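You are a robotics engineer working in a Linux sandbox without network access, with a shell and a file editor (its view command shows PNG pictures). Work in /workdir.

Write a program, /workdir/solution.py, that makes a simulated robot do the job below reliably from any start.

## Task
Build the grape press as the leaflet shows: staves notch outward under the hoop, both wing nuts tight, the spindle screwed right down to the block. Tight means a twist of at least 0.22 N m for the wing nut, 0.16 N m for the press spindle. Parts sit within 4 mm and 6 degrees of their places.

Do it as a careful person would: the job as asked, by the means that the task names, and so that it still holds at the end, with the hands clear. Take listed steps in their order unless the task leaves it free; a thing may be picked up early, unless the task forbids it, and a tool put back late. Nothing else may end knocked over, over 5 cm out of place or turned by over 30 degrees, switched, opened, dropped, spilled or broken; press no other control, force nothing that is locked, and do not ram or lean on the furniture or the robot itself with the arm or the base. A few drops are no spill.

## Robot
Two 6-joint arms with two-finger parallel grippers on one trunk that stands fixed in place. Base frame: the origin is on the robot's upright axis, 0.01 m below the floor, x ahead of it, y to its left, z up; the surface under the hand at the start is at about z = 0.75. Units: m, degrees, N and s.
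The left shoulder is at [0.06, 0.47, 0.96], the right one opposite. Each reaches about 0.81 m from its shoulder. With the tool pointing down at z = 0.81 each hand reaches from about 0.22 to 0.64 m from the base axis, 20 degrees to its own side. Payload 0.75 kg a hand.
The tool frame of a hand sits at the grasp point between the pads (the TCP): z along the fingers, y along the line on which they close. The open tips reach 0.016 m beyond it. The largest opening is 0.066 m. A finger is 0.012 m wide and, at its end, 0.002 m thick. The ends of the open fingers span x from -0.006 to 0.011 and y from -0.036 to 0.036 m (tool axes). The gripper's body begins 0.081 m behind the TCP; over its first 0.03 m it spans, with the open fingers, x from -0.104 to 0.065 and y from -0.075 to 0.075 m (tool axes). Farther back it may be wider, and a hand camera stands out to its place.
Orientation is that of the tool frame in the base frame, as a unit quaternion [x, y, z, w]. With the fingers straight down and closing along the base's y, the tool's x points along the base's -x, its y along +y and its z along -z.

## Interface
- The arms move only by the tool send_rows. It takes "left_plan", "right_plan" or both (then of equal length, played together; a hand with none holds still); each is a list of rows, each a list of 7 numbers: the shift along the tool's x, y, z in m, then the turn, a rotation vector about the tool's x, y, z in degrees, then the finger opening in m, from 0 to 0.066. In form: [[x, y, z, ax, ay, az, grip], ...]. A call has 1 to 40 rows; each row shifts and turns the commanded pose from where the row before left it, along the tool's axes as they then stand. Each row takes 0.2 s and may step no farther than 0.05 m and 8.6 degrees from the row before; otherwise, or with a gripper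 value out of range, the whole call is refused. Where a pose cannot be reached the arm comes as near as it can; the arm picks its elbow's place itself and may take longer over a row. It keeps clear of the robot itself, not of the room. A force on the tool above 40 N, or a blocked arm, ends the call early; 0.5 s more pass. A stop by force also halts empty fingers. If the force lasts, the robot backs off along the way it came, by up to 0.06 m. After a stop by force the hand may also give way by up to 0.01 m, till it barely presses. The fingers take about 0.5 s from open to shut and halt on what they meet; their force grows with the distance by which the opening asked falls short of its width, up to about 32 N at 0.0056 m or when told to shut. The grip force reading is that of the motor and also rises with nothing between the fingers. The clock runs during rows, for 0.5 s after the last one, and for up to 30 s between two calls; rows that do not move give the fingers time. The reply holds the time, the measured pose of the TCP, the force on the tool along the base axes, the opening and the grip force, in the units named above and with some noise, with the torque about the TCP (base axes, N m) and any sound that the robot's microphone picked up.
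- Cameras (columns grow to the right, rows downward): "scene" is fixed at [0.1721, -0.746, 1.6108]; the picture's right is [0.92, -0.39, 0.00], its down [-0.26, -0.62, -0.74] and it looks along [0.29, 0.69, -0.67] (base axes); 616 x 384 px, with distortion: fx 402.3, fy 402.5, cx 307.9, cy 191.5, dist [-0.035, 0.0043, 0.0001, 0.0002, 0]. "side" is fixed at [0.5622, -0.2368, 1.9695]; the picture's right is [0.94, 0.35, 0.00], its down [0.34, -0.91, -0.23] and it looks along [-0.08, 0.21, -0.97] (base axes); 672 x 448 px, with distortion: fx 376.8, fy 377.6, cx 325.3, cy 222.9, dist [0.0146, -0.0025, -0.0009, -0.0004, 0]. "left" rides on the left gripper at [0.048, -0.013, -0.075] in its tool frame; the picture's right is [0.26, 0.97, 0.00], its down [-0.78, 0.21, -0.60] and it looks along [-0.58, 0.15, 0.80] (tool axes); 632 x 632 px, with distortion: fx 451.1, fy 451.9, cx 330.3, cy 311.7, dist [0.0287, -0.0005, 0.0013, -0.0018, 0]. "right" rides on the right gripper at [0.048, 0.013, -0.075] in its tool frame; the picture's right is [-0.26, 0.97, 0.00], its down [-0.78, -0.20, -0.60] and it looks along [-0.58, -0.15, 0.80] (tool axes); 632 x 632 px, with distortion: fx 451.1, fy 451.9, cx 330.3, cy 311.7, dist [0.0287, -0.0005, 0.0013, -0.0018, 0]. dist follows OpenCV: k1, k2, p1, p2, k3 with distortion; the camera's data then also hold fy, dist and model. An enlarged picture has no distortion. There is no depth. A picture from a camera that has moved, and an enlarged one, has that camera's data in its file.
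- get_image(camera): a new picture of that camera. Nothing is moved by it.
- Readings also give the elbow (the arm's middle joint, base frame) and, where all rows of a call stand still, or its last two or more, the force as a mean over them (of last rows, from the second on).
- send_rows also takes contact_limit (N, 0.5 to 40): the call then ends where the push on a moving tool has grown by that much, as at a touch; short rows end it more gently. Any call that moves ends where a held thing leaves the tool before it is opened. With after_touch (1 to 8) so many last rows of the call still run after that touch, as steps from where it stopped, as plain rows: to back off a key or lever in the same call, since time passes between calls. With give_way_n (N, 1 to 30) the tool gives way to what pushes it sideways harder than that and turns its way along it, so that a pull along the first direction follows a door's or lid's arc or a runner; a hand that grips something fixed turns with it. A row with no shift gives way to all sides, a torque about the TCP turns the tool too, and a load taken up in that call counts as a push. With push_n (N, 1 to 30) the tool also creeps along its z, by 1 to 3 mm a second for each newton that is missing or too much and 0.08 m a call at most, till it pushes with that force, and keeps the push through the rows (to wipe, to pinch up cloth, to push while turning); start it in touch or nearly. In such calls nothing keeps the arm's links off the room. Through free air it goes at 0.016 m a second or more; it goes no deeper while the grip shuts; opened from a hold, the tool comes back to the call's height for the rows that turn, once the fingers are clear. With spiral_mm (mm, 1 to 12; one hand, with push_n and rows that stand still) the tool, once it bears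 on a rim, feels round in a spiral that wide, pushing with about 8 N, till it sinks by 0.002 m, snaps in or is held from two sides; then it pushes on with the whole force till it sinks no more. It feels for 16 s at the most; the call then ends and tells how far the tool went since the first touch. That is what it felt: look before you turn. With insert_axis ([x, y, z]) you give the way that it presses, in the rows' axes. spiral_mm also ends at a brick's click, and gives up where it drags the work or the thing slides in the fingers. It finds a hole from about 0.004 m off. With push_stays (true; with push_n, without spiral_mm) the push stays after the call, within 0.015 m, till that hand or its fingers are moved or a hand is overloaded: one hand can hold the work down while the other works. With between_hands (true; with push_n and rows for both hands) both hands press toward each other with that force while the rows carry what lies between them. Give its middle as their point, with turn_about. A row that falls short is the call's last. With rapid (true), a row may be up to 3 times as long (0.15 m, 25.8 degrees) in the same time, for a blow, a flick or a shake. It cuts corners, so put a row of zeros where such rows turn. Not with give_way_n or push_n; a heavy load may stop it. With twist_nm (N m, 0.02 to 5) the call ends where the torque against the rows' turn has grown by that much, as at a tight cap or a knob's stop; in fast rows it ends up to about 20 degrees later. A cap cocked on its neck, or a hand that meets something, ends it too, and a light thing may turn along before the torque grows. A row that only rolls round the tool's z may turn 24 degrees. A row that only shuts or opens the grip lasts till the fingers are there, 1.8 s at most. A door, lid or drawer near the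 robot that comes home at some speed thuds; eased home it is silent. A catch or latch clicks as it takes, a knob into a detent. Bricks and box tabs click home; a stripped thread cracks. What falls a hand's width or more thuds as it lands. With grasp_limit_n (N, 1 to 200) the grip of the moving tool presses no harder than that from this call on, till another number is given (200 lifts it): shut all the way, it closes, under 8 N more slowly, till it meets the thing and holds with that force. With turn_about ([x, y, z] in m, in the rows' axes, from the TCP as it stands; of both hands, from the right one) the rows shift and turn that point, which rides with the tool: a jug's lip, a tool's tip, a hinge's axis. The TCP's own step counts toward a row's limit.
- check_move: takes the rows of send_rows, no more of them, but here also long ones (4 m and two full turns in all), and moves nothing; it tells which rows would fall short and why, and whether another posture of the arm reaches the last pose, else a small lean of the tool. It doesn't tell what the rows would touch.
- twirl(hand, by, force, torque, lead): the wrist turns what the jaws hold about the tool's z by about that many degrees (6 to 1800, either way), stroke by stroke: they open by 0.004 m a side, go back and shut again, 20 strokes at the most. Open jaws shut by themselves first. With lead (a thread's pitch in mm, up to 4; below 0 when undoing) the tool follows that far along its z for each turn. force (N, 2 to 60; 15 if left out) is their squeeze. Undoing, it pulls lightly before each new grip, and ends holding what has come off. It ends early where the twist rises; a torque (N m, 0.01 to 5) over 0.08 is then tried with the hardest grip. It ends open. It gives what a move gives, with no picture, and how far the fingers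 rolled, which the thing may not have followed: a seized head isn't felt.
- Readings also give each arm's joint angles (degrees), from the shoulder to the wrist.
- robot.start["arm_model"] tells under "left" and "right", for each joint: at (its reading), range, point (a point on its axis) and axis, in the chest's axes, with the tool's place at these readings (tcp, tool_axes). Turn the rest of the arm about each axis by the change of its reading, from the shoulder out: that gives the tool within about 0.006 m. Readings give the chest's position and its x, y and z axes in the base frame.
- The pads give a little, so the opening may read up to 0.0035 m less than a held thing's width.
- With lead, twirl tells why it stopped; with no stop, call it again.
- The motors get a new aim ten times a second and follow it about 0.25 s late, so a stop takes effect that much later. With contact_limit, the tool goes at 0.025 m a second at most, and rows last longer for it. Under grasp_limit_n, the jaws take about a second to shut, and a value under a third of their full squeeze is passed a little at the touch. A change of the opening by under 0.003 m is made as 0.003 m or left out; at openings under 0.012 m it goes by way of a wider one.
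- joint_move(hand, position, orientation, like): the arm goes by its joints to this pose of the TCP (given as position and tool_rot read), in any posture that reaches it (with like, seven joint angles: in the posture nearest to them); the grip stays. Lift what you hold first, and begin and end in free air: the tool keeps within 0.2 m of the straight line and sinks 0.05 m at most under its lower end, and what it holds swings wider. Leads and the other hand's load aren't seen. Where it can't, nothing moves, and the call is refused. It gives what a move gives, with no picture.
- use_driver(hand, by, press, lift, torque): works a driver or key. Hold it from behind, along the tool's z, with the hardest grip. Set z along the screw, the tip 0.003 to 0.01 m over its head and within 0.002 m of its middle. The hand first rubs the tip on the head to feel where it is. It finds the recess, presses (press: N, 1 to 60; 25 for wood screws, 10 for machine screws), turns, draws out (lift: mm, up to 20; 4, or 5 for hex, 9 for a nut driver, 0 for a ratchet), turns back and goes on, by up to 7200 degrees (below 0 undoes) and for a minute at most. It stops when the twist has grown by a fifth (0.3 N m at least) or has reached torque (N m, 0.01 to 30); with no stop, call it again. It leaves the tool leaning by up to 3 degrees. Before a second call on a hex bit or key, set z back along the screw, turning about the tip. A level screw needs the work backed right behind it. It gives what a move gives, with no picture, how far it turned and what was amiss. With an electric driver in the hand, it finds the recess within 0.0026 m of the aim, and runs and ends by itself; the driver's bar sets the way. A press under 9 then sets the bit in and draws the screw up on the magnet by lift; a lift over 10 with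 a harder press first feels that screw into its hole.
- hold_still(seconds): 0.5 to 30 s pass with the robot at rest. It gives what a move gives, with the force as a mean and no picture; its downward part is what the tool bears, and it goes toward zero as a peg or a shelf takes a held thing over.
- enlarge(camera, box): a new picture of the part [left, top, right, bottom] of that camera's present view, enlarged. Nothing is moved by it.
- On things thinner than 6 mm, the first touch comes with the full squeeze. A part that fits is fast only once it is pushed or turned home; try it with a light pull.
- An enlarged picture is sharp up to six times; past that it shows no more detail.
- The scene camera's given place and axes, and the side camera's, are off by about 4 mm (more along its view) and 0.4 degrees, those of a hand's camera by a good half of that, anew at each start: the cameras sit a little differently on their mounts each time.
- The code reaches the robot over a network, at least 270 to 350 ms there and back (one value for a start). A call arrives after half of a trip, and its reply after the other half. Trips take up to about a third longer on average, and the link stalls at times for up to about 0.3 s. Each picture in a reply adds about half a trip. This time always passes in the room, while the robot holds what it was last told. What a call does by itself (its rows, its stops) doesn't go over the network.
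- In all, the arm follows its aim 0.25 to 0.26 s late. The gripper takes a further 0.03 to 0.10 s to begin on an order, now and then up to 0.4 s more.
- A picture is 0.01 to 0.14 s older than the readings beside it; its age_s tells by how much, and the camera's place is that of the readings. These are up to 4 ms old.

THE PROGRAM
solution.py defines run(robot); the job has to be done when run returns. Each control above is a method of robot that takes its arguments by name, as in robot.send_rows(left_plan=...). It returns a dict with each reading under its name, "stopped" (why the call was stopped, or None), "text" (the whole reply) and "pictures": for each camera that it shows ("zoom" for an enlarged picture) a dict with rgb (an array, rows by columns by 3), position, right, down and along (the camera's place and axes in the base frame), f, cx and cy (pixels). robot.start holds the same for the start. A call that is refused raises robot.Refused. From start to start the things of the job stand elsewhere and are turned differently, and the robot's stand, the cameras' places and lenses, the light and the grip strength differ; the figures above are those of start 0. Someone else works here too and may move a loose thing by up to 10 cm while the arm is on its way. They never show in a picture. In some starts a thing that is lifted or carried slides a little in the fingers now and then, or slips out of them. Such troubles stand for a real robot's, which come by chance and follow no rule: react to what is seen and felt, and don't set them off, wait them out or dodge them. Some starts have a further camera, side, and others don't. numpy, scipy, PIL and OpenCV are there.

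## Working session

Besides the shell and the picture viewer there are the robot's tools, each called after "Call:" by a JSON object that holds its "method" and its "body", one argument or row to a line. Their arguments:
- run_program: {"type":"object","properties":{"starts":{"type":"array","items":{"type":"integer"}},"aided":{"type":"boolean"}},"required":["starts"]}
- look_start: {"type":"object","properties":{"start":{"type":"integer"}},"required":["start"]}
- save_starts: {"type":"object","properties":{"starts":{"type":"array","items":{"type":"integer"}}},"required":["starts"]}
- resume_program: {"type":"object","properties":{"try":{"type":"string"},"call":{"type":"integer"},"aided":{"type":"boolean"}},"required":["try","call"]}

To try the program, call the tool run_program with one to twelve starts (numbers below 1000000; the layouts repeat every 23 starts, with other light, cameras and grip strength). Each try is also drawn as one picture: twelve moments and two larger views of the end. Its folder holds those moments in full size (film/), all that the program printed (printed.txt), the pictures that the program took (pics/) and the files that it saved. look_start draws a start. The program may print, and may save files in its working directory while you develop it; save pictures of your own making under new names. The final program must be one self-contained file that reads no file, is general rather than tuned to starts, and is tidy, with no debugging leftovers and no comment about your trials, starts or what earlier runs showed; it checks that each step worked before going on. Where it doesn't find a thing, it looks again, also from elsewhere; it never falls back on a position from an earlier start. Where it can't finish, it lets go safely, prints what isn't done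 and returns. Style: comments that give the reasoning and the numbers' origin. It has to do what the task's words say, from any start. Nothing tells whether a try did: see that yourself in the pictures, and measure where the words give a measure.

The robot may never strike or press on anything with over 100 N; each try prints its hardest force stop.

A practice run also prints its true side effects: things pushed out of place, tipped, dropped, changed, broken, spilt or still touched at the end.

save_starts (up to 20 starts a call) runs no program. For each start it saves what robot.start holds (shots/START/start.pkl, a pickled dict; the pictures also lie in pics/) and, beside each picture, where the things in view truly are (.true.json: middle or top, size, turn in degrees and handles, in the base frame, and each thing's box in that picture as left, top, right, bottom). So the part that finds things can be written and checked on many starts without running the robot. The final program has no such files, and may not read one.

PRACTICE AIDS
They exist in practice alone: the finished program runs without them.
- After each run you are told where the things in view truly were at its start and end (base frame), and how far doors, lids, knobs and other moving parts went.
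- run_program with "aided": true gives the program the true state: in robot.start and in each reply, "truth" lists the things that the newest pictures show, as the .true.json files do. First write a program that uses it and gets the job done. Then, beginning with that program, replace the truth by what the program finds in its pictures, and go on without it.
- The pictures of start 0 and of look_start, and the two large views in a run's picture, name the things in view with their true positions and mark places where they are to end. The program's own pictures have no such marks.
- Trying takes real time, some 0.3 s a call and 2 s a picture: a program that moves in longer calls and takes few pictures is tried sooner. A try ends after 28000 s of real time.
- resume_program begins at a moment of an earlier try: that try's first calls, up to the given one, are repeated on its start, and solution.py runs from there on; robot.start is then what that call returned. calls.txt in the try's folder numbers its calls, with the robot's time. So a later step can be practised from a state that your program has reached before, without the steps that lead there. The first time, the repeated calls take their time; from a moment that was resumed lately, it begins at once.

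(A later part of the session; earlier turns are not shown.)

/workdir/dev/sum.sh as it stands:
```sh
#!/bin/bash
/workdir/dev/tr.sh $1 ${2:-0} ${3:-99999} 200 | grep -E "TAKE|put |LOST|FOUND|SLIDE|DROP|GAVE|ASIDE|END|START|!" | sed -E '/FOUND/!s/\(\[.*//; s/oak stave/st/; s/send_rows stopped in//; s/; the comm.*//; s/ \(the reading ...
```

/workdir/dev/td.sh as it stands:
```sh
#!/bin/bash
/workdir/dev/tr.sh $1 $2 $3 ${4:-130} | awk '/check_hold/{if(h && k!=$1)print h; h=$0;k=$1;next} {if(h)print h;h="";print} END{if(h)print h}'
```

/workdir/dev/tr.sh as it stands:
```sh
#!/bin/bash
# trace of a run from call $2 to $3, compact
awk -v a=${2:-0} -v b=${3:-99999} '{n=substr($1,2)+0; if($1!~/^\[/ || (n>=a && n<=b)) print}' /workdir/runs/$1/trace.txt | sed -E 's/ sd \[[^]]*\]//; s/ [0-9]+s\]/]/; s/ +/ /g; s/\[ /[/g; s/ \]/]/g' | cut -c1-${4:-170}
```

Call:
{"method": "run_program", "body": {
  "starts": [49,99,33,36,37,39,40],
  "aided": true
}}

```text
start 49: the program ran to its end; ended at 2514 s after 1209 calls; force stops 0; side effects: none; picture: runs/045_start49/film.png
truly, at the start (base frame, m): oak stave middle [0.414, 0.134, 0.791], turned -146.0 degrees; oak stave middle [0.284, 0.032, 0.791], turned -106.0 degrees; oak stave middle [0.386, 0.054, 0.791], turned 96.0 degrees; oak stave middle [0.442, -0.084, 0.791], turned 176.0 degrees; oak stave middle [0.559, 0.186, 0.791], turned -111.0 degrees; oak stave middle [0.541, 0.039, 0.791], turned 176.0 degrees; oak stave middle [0.536, -0.025, 0.791], turned 176.0 degrees; oak stave middle [0.532, -0.09, 0.791], turned 176.0 degrees; iron hoop middle [0.702, 0.004, 0.75], turned -13.0 degrees; pressing plate middle [0.61, -0.389, 0.764], turned 66.0 degrees; pressing block middle [0.584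, -0.504, 0.786], turned 92.0 degrees; press beam middle [0.675, -0.707, 0.754], turned -106.0 degrees; wing nut middle [0.345, -0.469, 0.755], turned -50.0 degrees; wing nut middle [0.268, -0.754, 0.755], turned -12.0 degrees; press spindle middle [0.538, -0.66, 0.761], turned 86.0 degrees; copper coil middle [0.492, 0.752, 0.804], turned -94.0 degrees
truly, at the end (base frame, m): oak stave middle [0.436, -0.257, 0.827], turned 131.0 degrees; oak stave middle [0.513, -0.263, 0.827], turned 40.0 degrees; oak stave middle [0.468, -0.354, 0.827], turned -94.0 degrees; oak stave middle [0.508, -0.341, 0.827], turned -49.0 degrees; oak stave middle [0.476, -0.245, 0.827], turned 86.0 degrees; oak stave middle [0.417, -0.295, 0.827], turned 176.0 degrees; oak stave middle [0.431, -0.335, 0.827], turned -139.0 degrees; oak stave middle [0.526, -0.303, 0.827], turned -3.0 degrees; iron hoop middle [0.473, -0.299, 0.867], turned -94.0 degrees; pressing plate middle [0.474, -0.298, 0.818], turned -161.0 degrees; pressing block middle [0.475, -0.298, 0.852], turned 98.0 degrees; press beam middle [0.473, -0.299, 0.919], turned -94.0 degrees; wing nut middle [0.464, -0.404, 0.936], turned -22.0 degrees; wing nut middle [0.479, -0.194, 0.936], turned -124.0 degrees; press spindle middle [0.473, -0.299, 0.936], turned 166.0 degrees
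lost oak stave 436
lost iron hoop 616
lost press beam 709
The press is built.

start 99: the program ran to its end; ended at 3911 s after 1724 calls; force stops 1, the hardest at 40 N; side effects: none; picture: runs/045_start99/film.png
truly, at the start (base frame, m): oak stave middle [0.501, 0.437, 0.792], turned 104.0 degrees; oak stave middle [0.54, 0.301, 0.792], turned 179.0 degrees; oak stave middle [0.539, 0.236, 0.792], turned 179.0 degrees; oak stave middle [0.538, 0.184, 0.792], turned -179.0 degrees; oak stave middle [0.736, 0.397, 0.792], turned 121.0 degrees; oak stave middle [0.63, 0.3, 0.792], turned 179.0 degrees; oak stave middle [0.629, 0.235, 0.792], turned 179.0 degrees; oak stave middle [0.737, 0.063, 0.792], turned -120.0 degrees; iron hoop middle [0.764, 0.28, 0.751], turned 102.0 degrees; pressing plate middle [0.363, -0.291, 0.765], turned -77.0 degrees; pressing block middle [0.556, -0.282, 0.787], turned 133.0 degrees; press beam middle [0.697, -0.353, 0.755], turned -86.0 degrees; wing nut middle [0.452, -0.377, 0.756], turned -109.0 degrees; wing nut middle [0.468, -0.493, 0.756], turned -54.0 degrees; press spindle middle [0.589, -0.393, 0.761], turned 134.0 degrees
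truly, at the end (base frame, m): oak stave middle [0.62, -0.081, 0.828], turned -46.0 degrees; oak stave middle [0.62, -0.004, 0.828], turned 44.0 degrees; oak stave middle [0.636, -0.042, 0.828], turned 0.0 degrees; oak stave middle [0.581, -0.097, 0.828], turned -91.0 degrees; oak stave middle [0.582, 0.013, 0.828], turned 90.0 degrees; oak stave middle [0.542, -0.08, 0.828], turned -136.0 degrees; oak stave middle [0.544, -0.003, 0.828], turned 134.0 degrees; oak stave middle [0.737, 0.063, 0.792], turned -120.0 degrees; iron hoop middle [0.582, -0.043, 0.869], turned 89.0 degrees; pressing plate middle [0.582, -0.04, 0.819], turned -5.0 degrees; pressing block middle [0.582, -0.04, 0.853], turned -177.0 degrees; press beam middle [0.581, -0.041, 0.92], turned -91.0 degrees; wing nut middle [0.58, -0.147, 0.937], turned -130.0 degrees; wing nut middle [0.582, 0.063, 0.937], turned -20.0 degrees; press spindle middle [0.581, -0.041, 0.937], turned -111.0 degrees
gave up 544 no hand can get at the oak stave
gave up 1722 the press spindle does not get tight
The press is built.

start 33: the program ran to its end; ended at 2637 s after 1227 calls; force stops 0; side effects: none; picture: runs/045_start33/film.png
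truly, at the start (base frame, m): oak stave middle [0.334, 0.328, 0.788], turned -74.0 degrees; oak stave middle [0.495, 0.38, 0.788], turned 174.0 degrees; oak stave middle [0.408, 0.4, 0.788], turned -131.0 degrees; oak stave middle [0.34, 0.232, 0.788], turned -130.0 degrees; oak stave middle [0.504, 0.527, 0.788], turned 97.0 degrees; oak stave middle [0.585, 0.371, 0.788], turned 174.0 degrees; oak stave middle [0.578, 0.307, 0.788], turned 174.0 degrees; oak stave middle [0.469, 0.187, 0.788], turned 59.0 degrees; iron hoop middle [0.732, 0.341, 0.748], turned -20.0 degrees; pressing plate middle [0.238, -0.28, 0.761], turned -28.0 degrees; pressing block middle [0.507, -0.147, 0.783], turned -17.0 degrees; press beam middle [0.644, -0.286, 0.752], turned 151.0 degrees; wing nut middle [0.368, -0.264, 0.752], turned -60.0 degrees; wing nut middle [0.41, -0.372, 0.752], turned 50.0 degrees; press spindle middle [0.462, -0.236, 0.758], turned 23.0 degrees
truly, at the end (base frame, m): oak stave middle [0.541, -0.007, 0.824], turned -51.0 degrees; oak stave middle [0.512, 0.089, 0.824], turned 84.0 degrees; oak stave middle [0.452, 0.04, 0.824], turned 175.0 degrees; oak stave middle [0.561, 0.03, 0.824], turned -6.0 degrees; oak stave middle [0.472, 0.078, 0.824], turned 129.0 degrees; oak stave middle [0.549, 0.07, 0.824], turned 40.0 degrees; oak stave middle [0.501, -0.02, 0.824], turned -96.0 degrees; oak stave middle [0.463, 0.0, 0.824], turned -141.0 degrees; iron hoop middle [0.508, 0.034, 0.865], turned 84.0 degrees; pressing plate middle [0.506, 0.036, 0.815], turned -165.0 degrees; pressing block middle [0.507, 0.036, 0.849], turned -74.0 degrees; press beam middle [0.507, 0.036, 0.917], turned -96.0 degrees; wing nut middle [0.496, -0.069, 0.933],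 turned -106.0 degrees; wing nut middle [0.516, 0.14, 0.933], turned -11.0 degrees; press spindle middle [0.507, 0.036, 0.933], turned -155.0 degrees
lost wing nut 644
The press is built.

start 36: the program ran to its end; ended at 2592 s after 1189 calls; force stops 1, the hardest at 40 N; side effects: none; picture: runs/045_start36/film.png
truly, at the start (base frame, m): oak stave middle [0.308, 0.388, 0.782], turned 118.0 degrees; oak stave middle [0.421, 0.319, 0.782], turned -176.0 degrees; oak stave middle [0.352, 0.303, 0.782], turned 153.0 degrees; oak stave middle [0.43, 0.189, 0.782], turned -176.0 degrees; oak stave middle [0.524, 0.436, 0.782], turned 28.0 degrees; oak stave middle [0.511, 0.325, 0.782], turned -176.0 degrees; oak stave middle [0.515, 0.261, 0.782], turned -176.0 degrees; oak stave middle [0.495, 0.152, 0.782], turned 70.0 degrees; iron hoop middle [0.683, 0.299, 0.741], turned -29.0 degrees; pressing plate middle [0.397, -0.207, 0.755], turned -27.0 degrees; pressing block middle [0.639, -0.106, 0.777], turned 154.0 degrees; press beam middle [0.688, -0.31, 0.745], turned -86.0 degrees; wing nut middle [0.28, -0.227, 0.746], turned -108.0 degrees; wing nut middle [0.471, -0.401, 0.746], turned -1.0 degrees; press spindle middle [0.537, -0.277, 0.751], turned -91.0 degrees
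truly, at the end (base frame, m): oak stave middle [0.495, -0.074, 0.818], turned -86.0 degrees; oak stave middle [0.456, -0.06, 0.818], turned -131.0 degrees; oak stave middle [0.546, -0.015, 0.818], turned 5.0 degrees; oak stave middle [0.437, -0.024, 0.818], turned -176.0 degrees; oak stave middle [0.533, -0.056, 0.818], turned -42.0 degrees; oak stave middle [0.487, 0.036, 0.818], turned 95.0 degrees; oak stave middle [0.526, 0.022, 0.818], turned 50.0 degrees; oak stave middle [0.45, 0.016, 0.818], turned 139.0 degrees; iron hoop middle [0.493, -0.02, 0.858], turned -86.0 degrees; pressing plate middle [0.491, -0.018, 0.809], turned 170.0 degrees; pressing block middle [0.492, -0.017, 0.843], turned 141.0 degrees; press beam middle [0.491, -0.019, 0.91], turned -86.0 degrees; wing nut middle [0.483, 0.085, 0.927], turned -25.0 degrees; wing nut middle [0.499, -0.124, 0.927], turned 51.0 degrees; press spindle middle [0.491, -0.019, 0.927], turned 174.0 degrees
lost press beam 591
lost wing nut 673
The press is built.

start 37: the program ran to its end; ended at 2704 s after 1294 calls; force stops 0; side effects: none; picture: runs/045_start37/film.png
truly, at the start (base frame, m): oak stave middle [0.622, 0.363, 0.781], turned 23.0 degrees; oak stave middle [0.457, 0.31, 0.781], turned -19.0 degrees; oak stave middle [0.366, 0.226, 0.781], turned -21.0 degrees; oak stave middle [0.397, 0.072, 0.781], turned 169.0 degrees; oak stave middle [0.58, 0.35, 0.781], turned 176.0 degrees; oak stave middle [0.576, 0.285, 0.781], turned 176.0 degrees; oak stave middle [0.572, 0.221, 0.781], turned 176.0 degrees; oak stave middle [0.644, 0.062, 0.781], turned 66.0 degrees; iron hoop middle [0.722, 0.248, 0.74], turned 7.0 degrees; pressing plate middle [0.311, -0.179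, 0.754], turned 165.0 degrees; pressing block middle [0.522, -0.276, 0.776], turned 52.0 degrees; press beam middle [0.689, -0.394, 0.744], turned 37.0 degrees; wing nut middle [0.382, -0.393, 0.745], turned -115.0 degrees; wing nut middle [0.308, -0.37, 0.745], turned 6.0 degrees; press spindle middle [0.487, -0.385, 0.75], turned -151.0 degrees
truly, at the end (base frame, m): oak stave middle [0.545, -0.094, 0.817], turned -49.0 degrees; oak stave middle [0.551, -0.017, 0.817], turned 42.0 degrees; oak stave middle [0.469, -0.09, 0.817], turned -139.0 degrees; oak stave middle [0.455, -0.05, 0.817], turned 176.0 degrees; oak stave middle [0.507, -0.109, 0.817], turned -94.0 degrees; oak stave middle [0.565, -0.057, 0.817], turned -4.0 degrees; oak stave middle [0.474, -0.013, 0.817], turned 131.0 degrees; oak stave middle [0.513, 0.002, 0.817], turned 86.0 degrees; iron hoop middle [0.51, -0.054, 0.858], turned -95.0 degrees; pressing plate middle [0.511, -0.055, 0.808], turned 104.0 degrees; pressing block middle [0.511, -0.055, 0.842], turned -58.0 degrees; press beam middle [0.511, -0.053, 0.909], turned 86.0 degrees; wing nut middle [0.503, -0.158, 0.926], turned -121.0 degrees; wing nut middle [0.516, 0.051, 0.926], turned 170.0 degrees; press spindle middle [0.511, -0.053, 0.926], turned -145.0 degrees
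The press is built.

start 39: the program ran to its end; ended at 2865 s after 1199 calls; force stops 0; side effects: none; picture: runs/045_start39/film.png
truly, at the start (base frame, m): oak stave middle [0.411, 0.344, 0.778], turned 64.0 degrees; oak stave middle [0.404, 0.167, 0.778], turned -157.0 degrees; oak stave middle [0.452, 0.209, 0.778], turned 180.0 degrees; oak stave middle [0.333, 0.173, 0.778], turned -57.0 degrees; oak stave middle [0.573, 0.431, 0.778], turned 101.0 degrees; oak stave middle [0.542, 0.274, 0.778], turned 180.0 degrees; oak stave middle [0.542, 0.209, 0.778], turned 180.0 degrees; oak stave middle [0.541, 0.144, 0.778], turned 180.0 degrees; iron hoop middle [0.674, 0.266, 0.738], turned 16.0 degrees; pressing plate middle [0.293, -0.061, 0.751], turned -70.0 degrees; pressing block middle [0.553, -0.265, 0.773], turned -14.0 degrees; press beam middle [0.659, -0.426, 0.742], turned -50.0 degrees; wing nut middle [0.331, -0.243, 0.742], turned 45.0 degrees; wing nut middle [0.41, -0.375, 0.742], turned -100.0 degrees; press spindle middle [0.473, -0.298, 0.748], turned -32.0 degrees; leaflet middle [0.727, -0.072, 0.864], turned -89.0 degrees
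truly, at the end (base frame, m): oak stave middle [0.592, -0.14, 0.763], turned -15.0 degrees; oak stave middle [0.535, -0.03, 0.814], turned 45.0 degrees; oak stave middle [0.443, -0.069, 0.815], turned 180.0 degrees; oak stave middle [0.495, -0.123, 0.814], turned -90.0 degrees; oak stave middle [0.496, -0.014, 0.814], turned 90.0 degrees; oak stave middle [0.534, -0.108, 0.814], turned -46.0 degrees; oak stave middle [0.457, -0.108, 0.814], turned -135.0 degrees; oak stave middle [0.457, -0.03, 0.814], turned 135.0 degrees; iron hoop middle [0.497, -0.069, 0.856], turned 90.0 degrees; pressing plate middle [0.496, -0.068, 0.805], turned 156.0 degrees; pressing block middle [0.497, -0.068, 0.839], turned -115.0 degrees; press beam middle [0.496, -0.069, 0.907], turned 90.0 degrees; wing nut middle [0.496, 0.036, 0.923], turned 156.0 degrees; wing nut middle [0.495, -0.174, 0.923], turned -124.0 degrees; press spindle middle [0.496, -0.069, 0.924], turned -169.0 degrees
lost oak stave 191
lost oak stave 327
lost oak stave 473
gave up 540 no hand can get at the oak stave
The press is built.

start 40: the program ran to its end; ended at 2729 s after 1297 calls; force stops 0; side effects: none; picture: runs/045_start40/film.png
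truly, at the start (base frame, m): oak stave middle [0.575, 0.519, 0.782], turned -55.0 degrees; oak stave middle [0.346, 0.319, 0.782], turned -119.0 degrees; oak stave middle [0.43, 0.334, 0.782], turned 73.0 degrees; oak stave middle [0.327, 0.198, 0.782], turned -138.0 degrees; oak stave middle [0.612, 0.426, 0.782], turned 175.0 degrees; oak stave middle [0.606, 0.361, 0.782], turned 175.0 degrees; oak stave middle [0.6, 0.297, 0.782], turned 175.0 degrees; oak stave middle [0.595, 0.232, 0.782], turned 175.0 degrees; iron hoop middle [0.745, 0.325, 0.742], turned -1.0 degrees; pressing plate middle [0.362, -0.3, 0.755], turned 151.0 degrees; pressing block middle [0.576, -0.172, 0.777], turned -87.0 degrees; press beam middle [0.686, -0.383, 0.746], turned -94.0 degrees; wing nut middle [0.424, -0.171, 0.746], turned -70.0 degrees; wing nut middle [0.431, -0.45, 0.746], turned 84.0 degrees; press spindle middle [0.582, -0.358, 0.752], turned 62.0 degrees
truly, at the end (base frame, m): oak stave middle [0.586, 0.019, 0.818], turned -6.0 degrees; oak stave middle [0.536, 0.079, 0.818], turned 85.0 degrees; oak stave middle [0.496, 0.066, 0.818], turned 130.0 degrees; oak stave middle [0.566, -0.018, 0.818], turned -50.0 degrees; oak stave middle [0.573, 0.06, 0.818], turned 40.0 degrees; oak stave middle [0.489, -0.011, 0.818], turned -140.0 degrees; oak stave middle [0.527, -0.031, 0.818], turned -96.0 degrees; oak stave middle [0.477, 0.029, 0.818], turned 176.0 degrees; iron hoop middle [0.533, 0.023, 0.859], turned 85.0 degrees; pressing plate middle [0.53, 0.025, 0.809], turned 39.0 degrees; pressing block middle [0.53, 0.025, 0.843], turned -144.0 degrees; press beam middle [0.532, 0.025, 0.911], turned -95.0 degrees; wing nut middle [0.522, -0.08, 0.927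], turned -105.0 degrees; wing nut middle [0.54, 0.129, 0.927], turned -3.0 degrees; press spindle middle [0.532, 0.025, 0.927], turned 155.0 degrees
lost iron hoop 544
lost wing nut 866
The press is built.
```

```bash
cd /workdir; dev/sum.sh 045_start39 150 545; dev/td.sh 045_start39 172 192 | cut -c1-130 | tail -22
```

```text
 >24
[182] st left 34.2 swivel 0 [-4.3 0. 89.] tilt 30 cost 8.5 final True at [-86.3 413.3 0.6 0.5 64.1] 
[191] ! send_rows heard: thud | stopped in row 27 (left hand): the held thing left the tool
[191] LOST st [-40.5 42. 200.8 2.1 135.3] ['put', 'hover', 'drive', 'travel', 'follow', 'send']
[203] FOUND st [58.9 -57.6 60.1 123.4 -15.5] ([0.59, -0.14, 0.76], -15.0, 124, [0.73, 0.79])
[209] st left 34.2 swivel 0 [-4.3 0. 89.] tilt 30 cost 8.5 final True at [43.2 213.1 0. 0.2 179.4]  >18
[245] st left 8.0 swivel 0 [-3. -6. 88.5] tilt 45 cost 8.5 final True at [44.8 277.6 -0.5 0.2 179.9]  >18
[284] st left 8.0 swivel 0 [-3. 6. 88.5] tilt 45 cost 8.4 final True at [-44.9 278.2 -0.2 0.1 -179.8]  >18
[320] st left 34.2 swivel 0 [-1.5 0. 74.] tilt 30 cost 8.8 final False at [74. 501.4 0.2 0.4 101.2] 
[327] !  row 5 (left hand): the held thing left the tool
[327] LOST st [74.6 499.6 48.3 0.9 101.2] ['fetch', 'take', 'travel', 'follow', 'send']
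[339] FOUND st [35.9 546. 5.8 90.1 114.1] ([0.48, 0.46, 0.73], -166.0, 90, [0.73, 0.74])
[343] st left 8.0 swivel 0 [-3. -6. 88.5] tilt 30 cost 8.8 final False at [44.5 343. -0.8 0.1 179.9] 
[367] st right 8.0 swivel 0 [-3. 6. 88.5] tilt 22 cost 0.5 final True at [-207. 58.3 -1.3 0.1 -105.5]  >21
[410] st left 34.2 swivel 0 [-4.3 0. 89.] tilt 30 cost 8.6 final False at [-92.7 235.5 -0.1 0.2 -155.7] 
[433] st right 34.2 swivel 0 [-4.3 0. 89.] tilt 30 cost 0.3 final True at [-205.8 60.4 -0.2 0.1 0.1]  >16
[473] LOST st [35.9 546. 5.8 90.1 114.1] ['fetch', 'inspect']
[485] FOUND st [-31.6 627.7 6.5 90.6 -157.8] ([0.42, 0.53, 0.73], -141.0, 90, [0.73, 0.74])
[494] st left 34.2 swivel 0 [-1.5 0. 74.] tilt 8 cost 11.0 final True at [-32.5 626.2 6.4 90.1 -174.1]  >20
[540] GAVE UP no hand can get at the st
[172] grip 27.8 gap 28.0
[176] LEFT [-0.1 -55.1 34.5 0.8 -88.6]
[176] CKPT oak stave real 623 cpu 107
[182] inspected oak stave [-86.3 413.3 0.6 0.5 64.1]
[182] TAKE oak stave left 34.2 swivel 0 [-4.3 0. 89.] tilt 30 cost 8.5 final True at [-86.3 413.3 0.6 0.5 64.1] ([0.411, 0.344, 0.
[184] settle 2.2 1 [1.1 0.4 1.9 0.2 -0.1 0.1] q [6.3 21.6 105.6 26.7 69.5 -125.7]
[185] check_place sup 0.71 n 181 [-0.2 -0.6 0.3 -0.1 -0.1 0.2]
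[186] settle 0.6 1 [0.4 0.2 0.4 0.2 0.3 0.1] q [6.3 25. 106.7 27.9 65.9 -128.]
[187] check_place sup 0.74 n 236 [0. 0.1 -0.2 0.1 0. 0.3]
[187] settle 0.7 0 [0.4 0.2 0.6 0.1 0.3 -0.2] q [6.3 25. 106.7 27.9 65.9 -128.]
[188] grip 0 gap 33.9
[190] check_hold sup 0.71 n 199 [0.8 0.2 2.6 0. 0.1 -0.7]
[190] PUT oak stave [-38.7 38.7 36. 0. 135.] gap 33.6
[191] ! send_rows heard: thud | stopped in row 27 (left hand): the held thing left the tool; the commanded pose is now the measure
[191] LOST oak stave [-40.5 42. 200.8 2.1 135.3] ['put', 'hover', 'drive', 'travel', 'follow', 'send']
```

```bash
cd /workdir && dev/td.sh 045_start99 1690 1724 | grep -E "stroke|thread \[|swing" | cut -c1-90; grep -c "stroke" runs/045_start{99,33,37}/trace.txt; dev/sum.sh 045_start49 600 680
```

```text
[1691] swing right 30 False gap 50.8 tq [0. 0.4 1.2]
[1692] stroke right [-285 60 78 6] 75
[1694] thread [-0.4 0.8 149.1 0. -173.] lag -4
[1696] swing right 30 False gap 50.5 tq [0. 0.5 1.2]
[1697] stroke right [-285 60 78 6] 75
[1699] thread [-0.4 1. 149.7 0. 159.3] lag 1
[1701] swing right 30 False gap 50.5 tq [0. 0.4 1.2]
[1702] stroke right [-285 60 78 6] 75
[1704] thread [-0.5 0.9 149.2 0. 124.9] lag -5
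[1706] swing right 30 False gap 50.5 tq [0. 0.4 1.1]
[1707] stroke right [-285 60 78 6] 75
[1709] thread [-0.5 1.1 149.3 0. 99.3] lag 3
[1711] swing right 30 False gap 50.5 tq [0. 0.4 1.1]
[1712] stroke right [-285 60 78 6] 75
[1714] thread [-0.6 1. 149.5 0. 65.7] lag -5
[1716] swing right 30 False gap 50.5 tq [0.1 0. 1.]
[1717] stroke right [-285 60 78 6] 75
[1719] thread [-0.5 1. 149.4 0. 39.6] lag 3
[1721] swing right 30 False gap 50.5 tq [0.1 0.4 1.2]
runs/045_start99/trace.txt:175
runs/045_start33/trace.txt:72
runs/045_start37/trace.txt:70

[616] LOST iron hoop [166.3 315.3 0.5 0.5 81.1] ['fetch', 'make_way', 'shove']
[629] FOUND iron hoop [141.5 315.2 0.7 0.9 81.8] ([0.63, 0.00, 0.75], -12.0, 0, [0.74, 0.75])
[635] iron hoop right 7.8 swivel -10 [-73. 0. 7.] tilt 45 cost 16.4 final True at [141.2 313.7 0.3 0.3 81.8]  >13
[670] pressing block right 45.6 swivel 0 [-0. 0. 68.] tilt 30 cost 0.3 final True at [126.4 -196.7 -0.1 0.2 -1.1] 
```

```bash
cd /workdir; ls src dev; wc -l src/*.py; cat src/p7_screw.py
```

```text
dev:
b.sh
base0.py
build.py
core.py
dm.py
ed.py
findtest.py
g0.py
holdtest.py
hull.npz
kin.py
layouts.pkl
lying.pkl
mont.py
off.py
plantest.py
pv.py
py
stands.pkl
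stands.py
sum.sh
sv.sh
svtest.py
t1.py
t2.py
td.sh
tools.py
tr.sh
v0.py
x1.py
x2.py
x3.py

src:
p1_shapes.py
p2_vision.py
p3_arm.py
p4_plan.py
p5_find.py
p6_job.py
p7_screw.py
p8_run.py
   381 src/p1_shapes.py
   341 src/p2_vision.py
   322 src/p3_arm.py
   388 src/p4_plan.py
   259 src/p5_find.py
   246 src/p6_job.py
   150 src/p7_screw.py
   114 src/p8_run.py
  2201 total


# ---------------------------------------------------------------------------------------------
# Turning threads
# ---------------------------------------------------------------------------------------------

# pitch: mm a turn. end: the height at which it gets tight. opening: lets the fingers pass round it.
# holds, the firmest first: (heading of the closing line on the thing, how far off that may be,
# height on its axis, how far the fingertips go past that point).
Thread = namedtuple('Thread', 'pitch end opening holds')
THREADS = {NUT: Thread(1.5, COLLAR_TOP + BEAM_THICK, 58, [(78, 34, 10, 3), (0, 15, 17, 8)]),
           SPINDLE: Thread(2, TRAY_TOP + PLATE_THICK + BLOCK_HIGH, WIDE_OPEN, [(0, 90, 78, 6)])}
WAYS, TILTS = np.meshgrid(np.arange(0, -360, -5), np.arange(-70, 71, 5))
# The tool as for aimed(), with its fingertips by bite past a height on the thread's axis.
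Stance = namedtuple('Stance', 'way tilt height bite')


def stance_tools(thing, stances):
    way, tilt, height, bite = np.moveaxis(np.array(stances, float), -1, 0)
    return aimed(place_of(thing.pose) + np.multiply.outer(height, Z), way, tilt) @ shift(np.multiply.outer(bite, Z))


def evenly(path, step):
    """The postures of a fine path between which no joint goes much farther than step."""
    gone = np.r_[0, np.cumsum(abs(np.diff(path, axis=0)).max(1))]
    return path[np.searchsorted(gone, np.linspace(0, gone[-1], int(gone[-1] / step) + 2)[1:] - 1e-9)]


class Turner(Handler):
    """Screws wing nuts and the spindle down."""

    def swings(self, arm, thing, tools, bearable=3):
        """For tools that stand 5 degrees apart along their rows, how far the hand can swing on from each."""
        joints = arm.solve(tools)
        free = (strain(joints) < bearable) & (arm.burden(joints, 0) < STALL - 0.8)
        if free.any():
            hand = arm.hand(THREADS[thing.kind].opening)
            free[free] = room(apply(tools[free], hand), self.scene.others(thing), slack_of(hand)).min(0) > 1
        return 5 * np.cumprod([np.roll(free, -k, -1) for k in range(37)], 0)[1:].sum(0)

    def best_stroke(self, thing, arm_now, stance_now, firm):
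        """The arm, the stance to start from and the angle of the longest stroke on a thing as it stands."""
        best, holds = (0, None, None, 0), THREADS[thing.kind].holds
        for arm, hold in itertools.product(self.arms, holds):
            line, leeway, height, bite = hold
            stances = np.stack(np.broadcast_arrays(WAYS, TILTS, height, bite), -1)
            angles = self.swings(arm, thing, stance_tools(thing, stances))
            askew = wrap(WAYS + 90 - heading(thing.pose[:3, 0]) - line, 180)
            worth = 100 + angles - 8 * abs(askew) / leeway - abs(TILTS - 30) / 10
            if firm and hold is holds[0]:  # a finger meets a wing 23 degrees past the middle of the hold
                worth += 200 * (angles > askew + 45)
            worth *= (angles > 0) * (abs(askew) <= leeway) * (1 if arm is arm_now else 0.8)
            if stance_now:
                worth *= np.where(abs(TILTS - stance_now.tilt) < 20, 1, 0.9)
            k = np.unravel_index(worth.argmax(), worth.shape)
            if worth[k] > best[0]:
                best = worth[k], arm, Stance(*stances[k]), angles[k]
        if not best[0]:
            raise Trouble(f'no hand can swing round the {thing.kind.name}')
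        return best[1:]

    def check_thread(self, arm, thing):
        """See how high a thing is on its thread and how it is turned; gives by how much it lags what was thought."""
        for look in lambda: [arm.look()], lambda: self.close_views(arm, thing):
            fit = locate(look(), [thing.body], thing.pose, [0, 0, 3, 0, 0, thing.kind.period / 2],
                         [0.4, 0.4, 2, 0.2, 0.2, 90], self.scene.bodies(thing))
            if fit.support > SEEN:
                thing.pose = level(fit.move @ thing.pose, (fit.move @ thing.pose)[2, 3])
                return wrap(heading(fit.move[:3, 0]) - 15, thing.kind.period) + 15
        raise Lost(thing)

    def swing(self, arm, thing, angle, piece=180, press=0):
        """Turn what the hand holds clockwise and down along its thread, piece by piece.

        Ends early, with True, once the fingers are prised 3 mm apart.
        """
        angles, start, least = np.arange(angle + 1.0), arm.tool, arm.gap
        moves = shift(np.outer(-angles / 360 * THREADS[thing.kind].pitch, Z)) @ yaw(-angles, place_of(thing.pose))
        path = arm.solve(moves @ start)
        for first in range(0, angle, piece):
            if not arm.follow(evenly(path[first:first + piece + 1], 5), press=press) or abs(arm.gap - least) > 3:
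                break
            least = min(least, arm.gap)
        gone = -heading((arm.tool @ inv(start))[:3, 0])
        thing.pose = moves[abs(wrap(angles - gone)).argmin()] @ thing.pose
        return arm.gap > least + 3

    def take_stance(self, thing, arm, stance, old):
        """Bring the open fingers round a thing for a stroke, by swinging back from an old stance if that can be done."""
        opening, path = THREADS[thing.kind].opening, None
        if old and abs(old.tilt - stance.tilt) < 20:
            now = old._replace(way=stance.way - 120 + wrap(heading(arm.tool[:3, 1]) - 90 - stance.way + 120))
            path = arm.solve(stance_tools(thing, np.linspace(now, stance, 90)))
        if path is None or not in_reach(path, 6).all():
            self.go(arm, above(stance_tools(thing, stance), 25), opening)
        else:
            arm.travel(evenly(path, 7), opening)
        arm.settle(stance_tools(thing, stance), within=(2, 2, 3))

    def screw_down(self, thing):
        """Turn a thing down its thread till it is tight. The torque reading is too rough to tell, but the grip does.

        A wing prises fingers that squeeze with 23 N or more apart by 0.3 mm a degree, which takes 0.4 N m.
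        Where there is no wing, the fingers slip round at about 0.3 N m. Both are more than the task asks.
        """
        thread, arm, stance, slips = THREADS[thing.kind], None, None, 0
        for _ in range(120):
            old_arm, old = arm, stance
            arm, stance, angle = self.best_stroke(thing, arm, stance, slips > 0)
            self.take_stance(thing, arm, stance, old if arm is old_arm else None)
            lag = self.check_thread(arm, thing)
            left = thing.pose[2, 3] - self.scene.table - thread.end
            if left < 1.5 and lag > 18:
                slips += 1
            elif thing.kind is SPINDLE:
                slips = 0
            if slips == (4 if thing.kind is NUT else 2):
                break
            if thing.kind is NUT and abs(lag) > 10:  # the wings stand otherwise than the stance was chosen for
                continue
            arm.settle(stance_tools(thing, stance), within=(2, 2, 3))
            arm.grip(0)
            if thing.kind is NUT and left < 2 and arm.gap < 35:
                if self.swing(arm, thing, angle, piece=8):
                    break
            else:  # short strokes keep slipping fingers on the thing; a light push helps the thread to catch
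                short = slips or (thing.kind is SPINDLE and left < 0)
                self.swing(arm, thing, min(angle, 30) if short else angle, press=2 * (left > 9.5))
            arm.grip(thread.opening)
        else:
            raise Trouble(f'the {thing.kind.name} does not get tight')
        self.release(arm, thing, WIDE_OPEN)
        self.check_thread(arm, thing)
        if thing.pose[2, 3] - self.scene.table > thread.end + 2:
            raise Trouble(f'the {thing.kind.name} sticks before it is down')

    def start_nut(self, arm, seat):
        """Set the held nut on its stud and give it a first stroke. False if it won't catch."""
        nut, mouth = arm.held, above(seat, NUT_LEAD_IN)
        for _ in range(4):
            self.hover(arm, mouth, 9)
            self.bring(arm, mouth, 2, (0.6, 1.2, 1))
            self.lower(arm, above(mouth, -1), 4)
            arm.follow([arm.joints], press=2)
            nut.pose = level(mouth, (arm.tool @ arm.in_hand)[2, 3])
            self.swing(arm, nut, self.swings(arm, nut, yaw(WAYS[0], place_of(mouth)) @ arm.tool, 6)[0], press=2)
            self.check_hold(arm)
            if (misfit(NUT, nut.pose, seat)[:3] < [2, 1.3, 5]).all():
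                return True
        return False
```

```bash
cd /workdir; grep -n -i "crack" runs/045_start99/trace.txt | head; grep -n -i "spindle" runs/045_start99/trace.txt | head -20; wc -l runs/045_start99/trace.txt
```

```text
13:[100 172s]       spindle holder [  55.  -345.2    0.3    0.1   -0. ] 
25:[100 172s]       press spindle [  11.8 -309.7    4.9   74.7    0.1] 
911:[1093 2347s] inspected press spindle [  11.5 -309.6    5.1   74.4    4.3]
912:[1093 2347s] TAKE press spindle right 52.6 swivel 0 [ 0.  0. 77.] tilt 20 cost 7.4 final True at [  11.5 -309.6    5.1   74.4    4.3] ([0.589, -0.393, 0.761], 134.0, 74, [0.72, 0.803])
921:[1102 2360s] PUT press spindle [ -0.6   0.7 161.3   0.  160. ] gap 51.2
1894:[1722 3903s] GAVE UP the press spindle does not get tight
1896 runs/045_start99/trace.txt
```

```bash
cd /workdir; sed -n 915,960p runs/045_start99/trace.txt | cut -c1-200
```

```text
[1097 2355s]    settle 0.8 1 [ 0.7  0.1  0.3  0.1 -0.1 -0. ] q [-1.7 41.  85.3 24.3 43.7 65.7]
[1098 2355s]     check_place sup 0.67 n 568 [ 0.2 -0.2  0.2 -0.1  2.  -0.4] sd [0.  0.  0.1 0.1 0.5 0.1]
[1099 2357s]    settle 1.0 1 [-0.6 -0.6 -0.5 -0.3 -0.   0.2] q [-1.6 41.7 83.5 22.1 46.4 68.3]
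[1100 2358s]    grip 0 gap 51.2
[1102 2360s]     check_hold sup 0.75 n 527 [ 0.5 -0.6  0.   0.1  0.1  0.2] sd [0.  0.  0.1 0.3 0.1 0.2]
[1102 2360s]     check_hold sup 0.75 n 532 [ 0.4 -0.6  0.1  0.6  0.1  0.4] sd [0.  0.  0.1 0.4 0.1 0.2]
[1102 2360s] PUT press spindle [ -0.6   0.7 161.3   0.  160. ] gap 51.2
[1105 2372s]    settle 1.9 1 [ 0.4 -1.1 -1.5 -0.7  0.4  0.2] q [ 28.8  38.9  55.4  51.   49.2 -64.1]
[1108 2372s]     check_hold sup 0.66 n 965 [ 0.1  0.  -0.1  0.1 -0.  -0.2] sd [0.  0.  0.1 0.3 0.1 0.2]
[1108 2372s]     check_hold sup 0.65 n 963 [ 0.1  0.  -0.1  0.1 -0.  -0.2] sd [0.  0.  0.1 0.3 0.1 0.2]
[1109 2375s]    settle 1.8 1 [-1.1 -0.4 -1.3 -0.6  0.4  0.6] q [ 28.8  38.8  55.4  51.3  49.5 -64.3]
[1113 2380s]    settle 0.5 4 [ 0.  -0.3 -0.3 -0.1  0.1 -0.1] q [ 28.8  38.7  58.2  53.7  47.2 -67.2]
[1114 2383s]    lower [-0.4 -0.1 -5.2  0.1 -0.1 -0. ]
[1115 2387s]    lower [-0.8 -0.6 -0.7 -0.   0.5  0.2]
[1118 2387s]     check_hold sup 0.66 n 770 [ 0.3 -0.  -0.4  0.6 -0.1  0.8] sd [0.  0.  0.1 0.3 0.1 0.2]
[1118 2387s]     check_hold sup 0.68 n 770 [ 0.3 -0.  -0.4  1.3 -0.1  1.2] sd [0.  0.  0.1 0.3 0.1 0.2]
[1118 2387s]    misfit [ 0.3 -0.8  0.1  0.7]
[1118 2387s] put True 16
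[1120 2392s]    grip 66.0 gap 66.0
[1121 2394s]   stroke right [-285   60   78    6] 75
[1123 2398s]    settle 1.6 1 [ 0.6 -0.6  1.4  0.1 -0.  -0.2] q [ 27.7  43.8  54.7  57.8  51.7 -74.1]
[1124 2398s]     check_thread sup 0.74 n 568 [ 0.2 -0.2  0.1 -0.1 -0.2 -0.5] sd [0.1 0.1 0.  0.1 0.1 0.5]
[1124 2398s]   thread [ -0.3   0.7 160.7   0.   39.5] lag -1
[1124 2398s]    settle 1.4 0 [ 0.3 -0.6  1.2  0.1 -0.  -0.2] q [ 27.7  43.8  54.7  57.8  51.7 -74.1]
[1125 2400s]    grip 0 gap 50.8
[1126 2408s]   swing right 75 press False gap 50.8 tq [ 0.1 -0.3  0.3]
[1127 2410s]    grip 66 gap 65.7
[1127 2410s]   stroke right [-285   60   78    6] 75
[1128 2417s]    settle 1.5 0 [-0.8 -0.4 -1.3 -0.1  0.2 -0.1] q [ 27.7  43.9  54.9  57.7  51.8 -74.1]
[1129 2417s]     check_thread sup 0.76 n 545 [-0.1  0.1 -0.3  0.1 -0.  -1.5] sd [0.1 0.1 0.  0.1 0.1 0.3]
[1129 2417s]   thread [ -0.3   0.9 160.    0.  -37.1] lag -2
[1129 2417s]    settle 1.4 0 [-0.7 -0.6 -1.  -0.1  0.2 -0.1] q [ 27.7  43.9  54.9  57.7  51.8 -74.1]
[1130 2419s]    grip 0 gap 50.5
[1131 2428s]   swing right 75 False gap 50.5 tq [ 0.1 -0.1  0.3]
[1132 2429s]    grip 66 gap 65.7
[1132 2429s]   stroke right [-285   60   78    6] 75
[1133 2436s]    settle 1.3 0 [-0.1  0.1 -1.2  0.  -0.   0. ] q [ 27.8  44.1  54.8  58.   51.6 -74.6]
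[1134 2436s]     check_thread sup 0.74 n 550 [-0.1 -0.3  0.2  0.   0.1 -0.4] sd [0.1 0.1 0.  0.1 0.1 0.7]
[1134 2436s]   thread [  -0.5    1.1  159.7    0.  -111.4] lag 0
[1134 2436s]    settle 1.4 0 [ 0.2 -0.1 -1.4  0.  -0.   0. ] q [ 27.8  44.1  54.8  58.   51.6 -74.6]
[1135 2438s]    grip 0 gap 50.8
[1136 2446s]   swing right 75 False gap 50.8 tq [ 0.  -0.1  0.4]
[1137 2448s]    grip 66 gap 65.7
[1137 2448s]   stroke right [-285   60   78    6] 75
[1138 2454s]    settle 0.7 0 [-0.7 -0.1 -0.1 -0.1  0.  -0.4] q [ 27.9  43.6  55.4  57.8  51.1 -74.2]
[1139 2454s]     check_thread sup 0.74 n 540 [-0.1 -0.1  0.1 -0.1  0.  -0.3] sd [0.1 0.1 0.  0.1 0.1 0.4]
```

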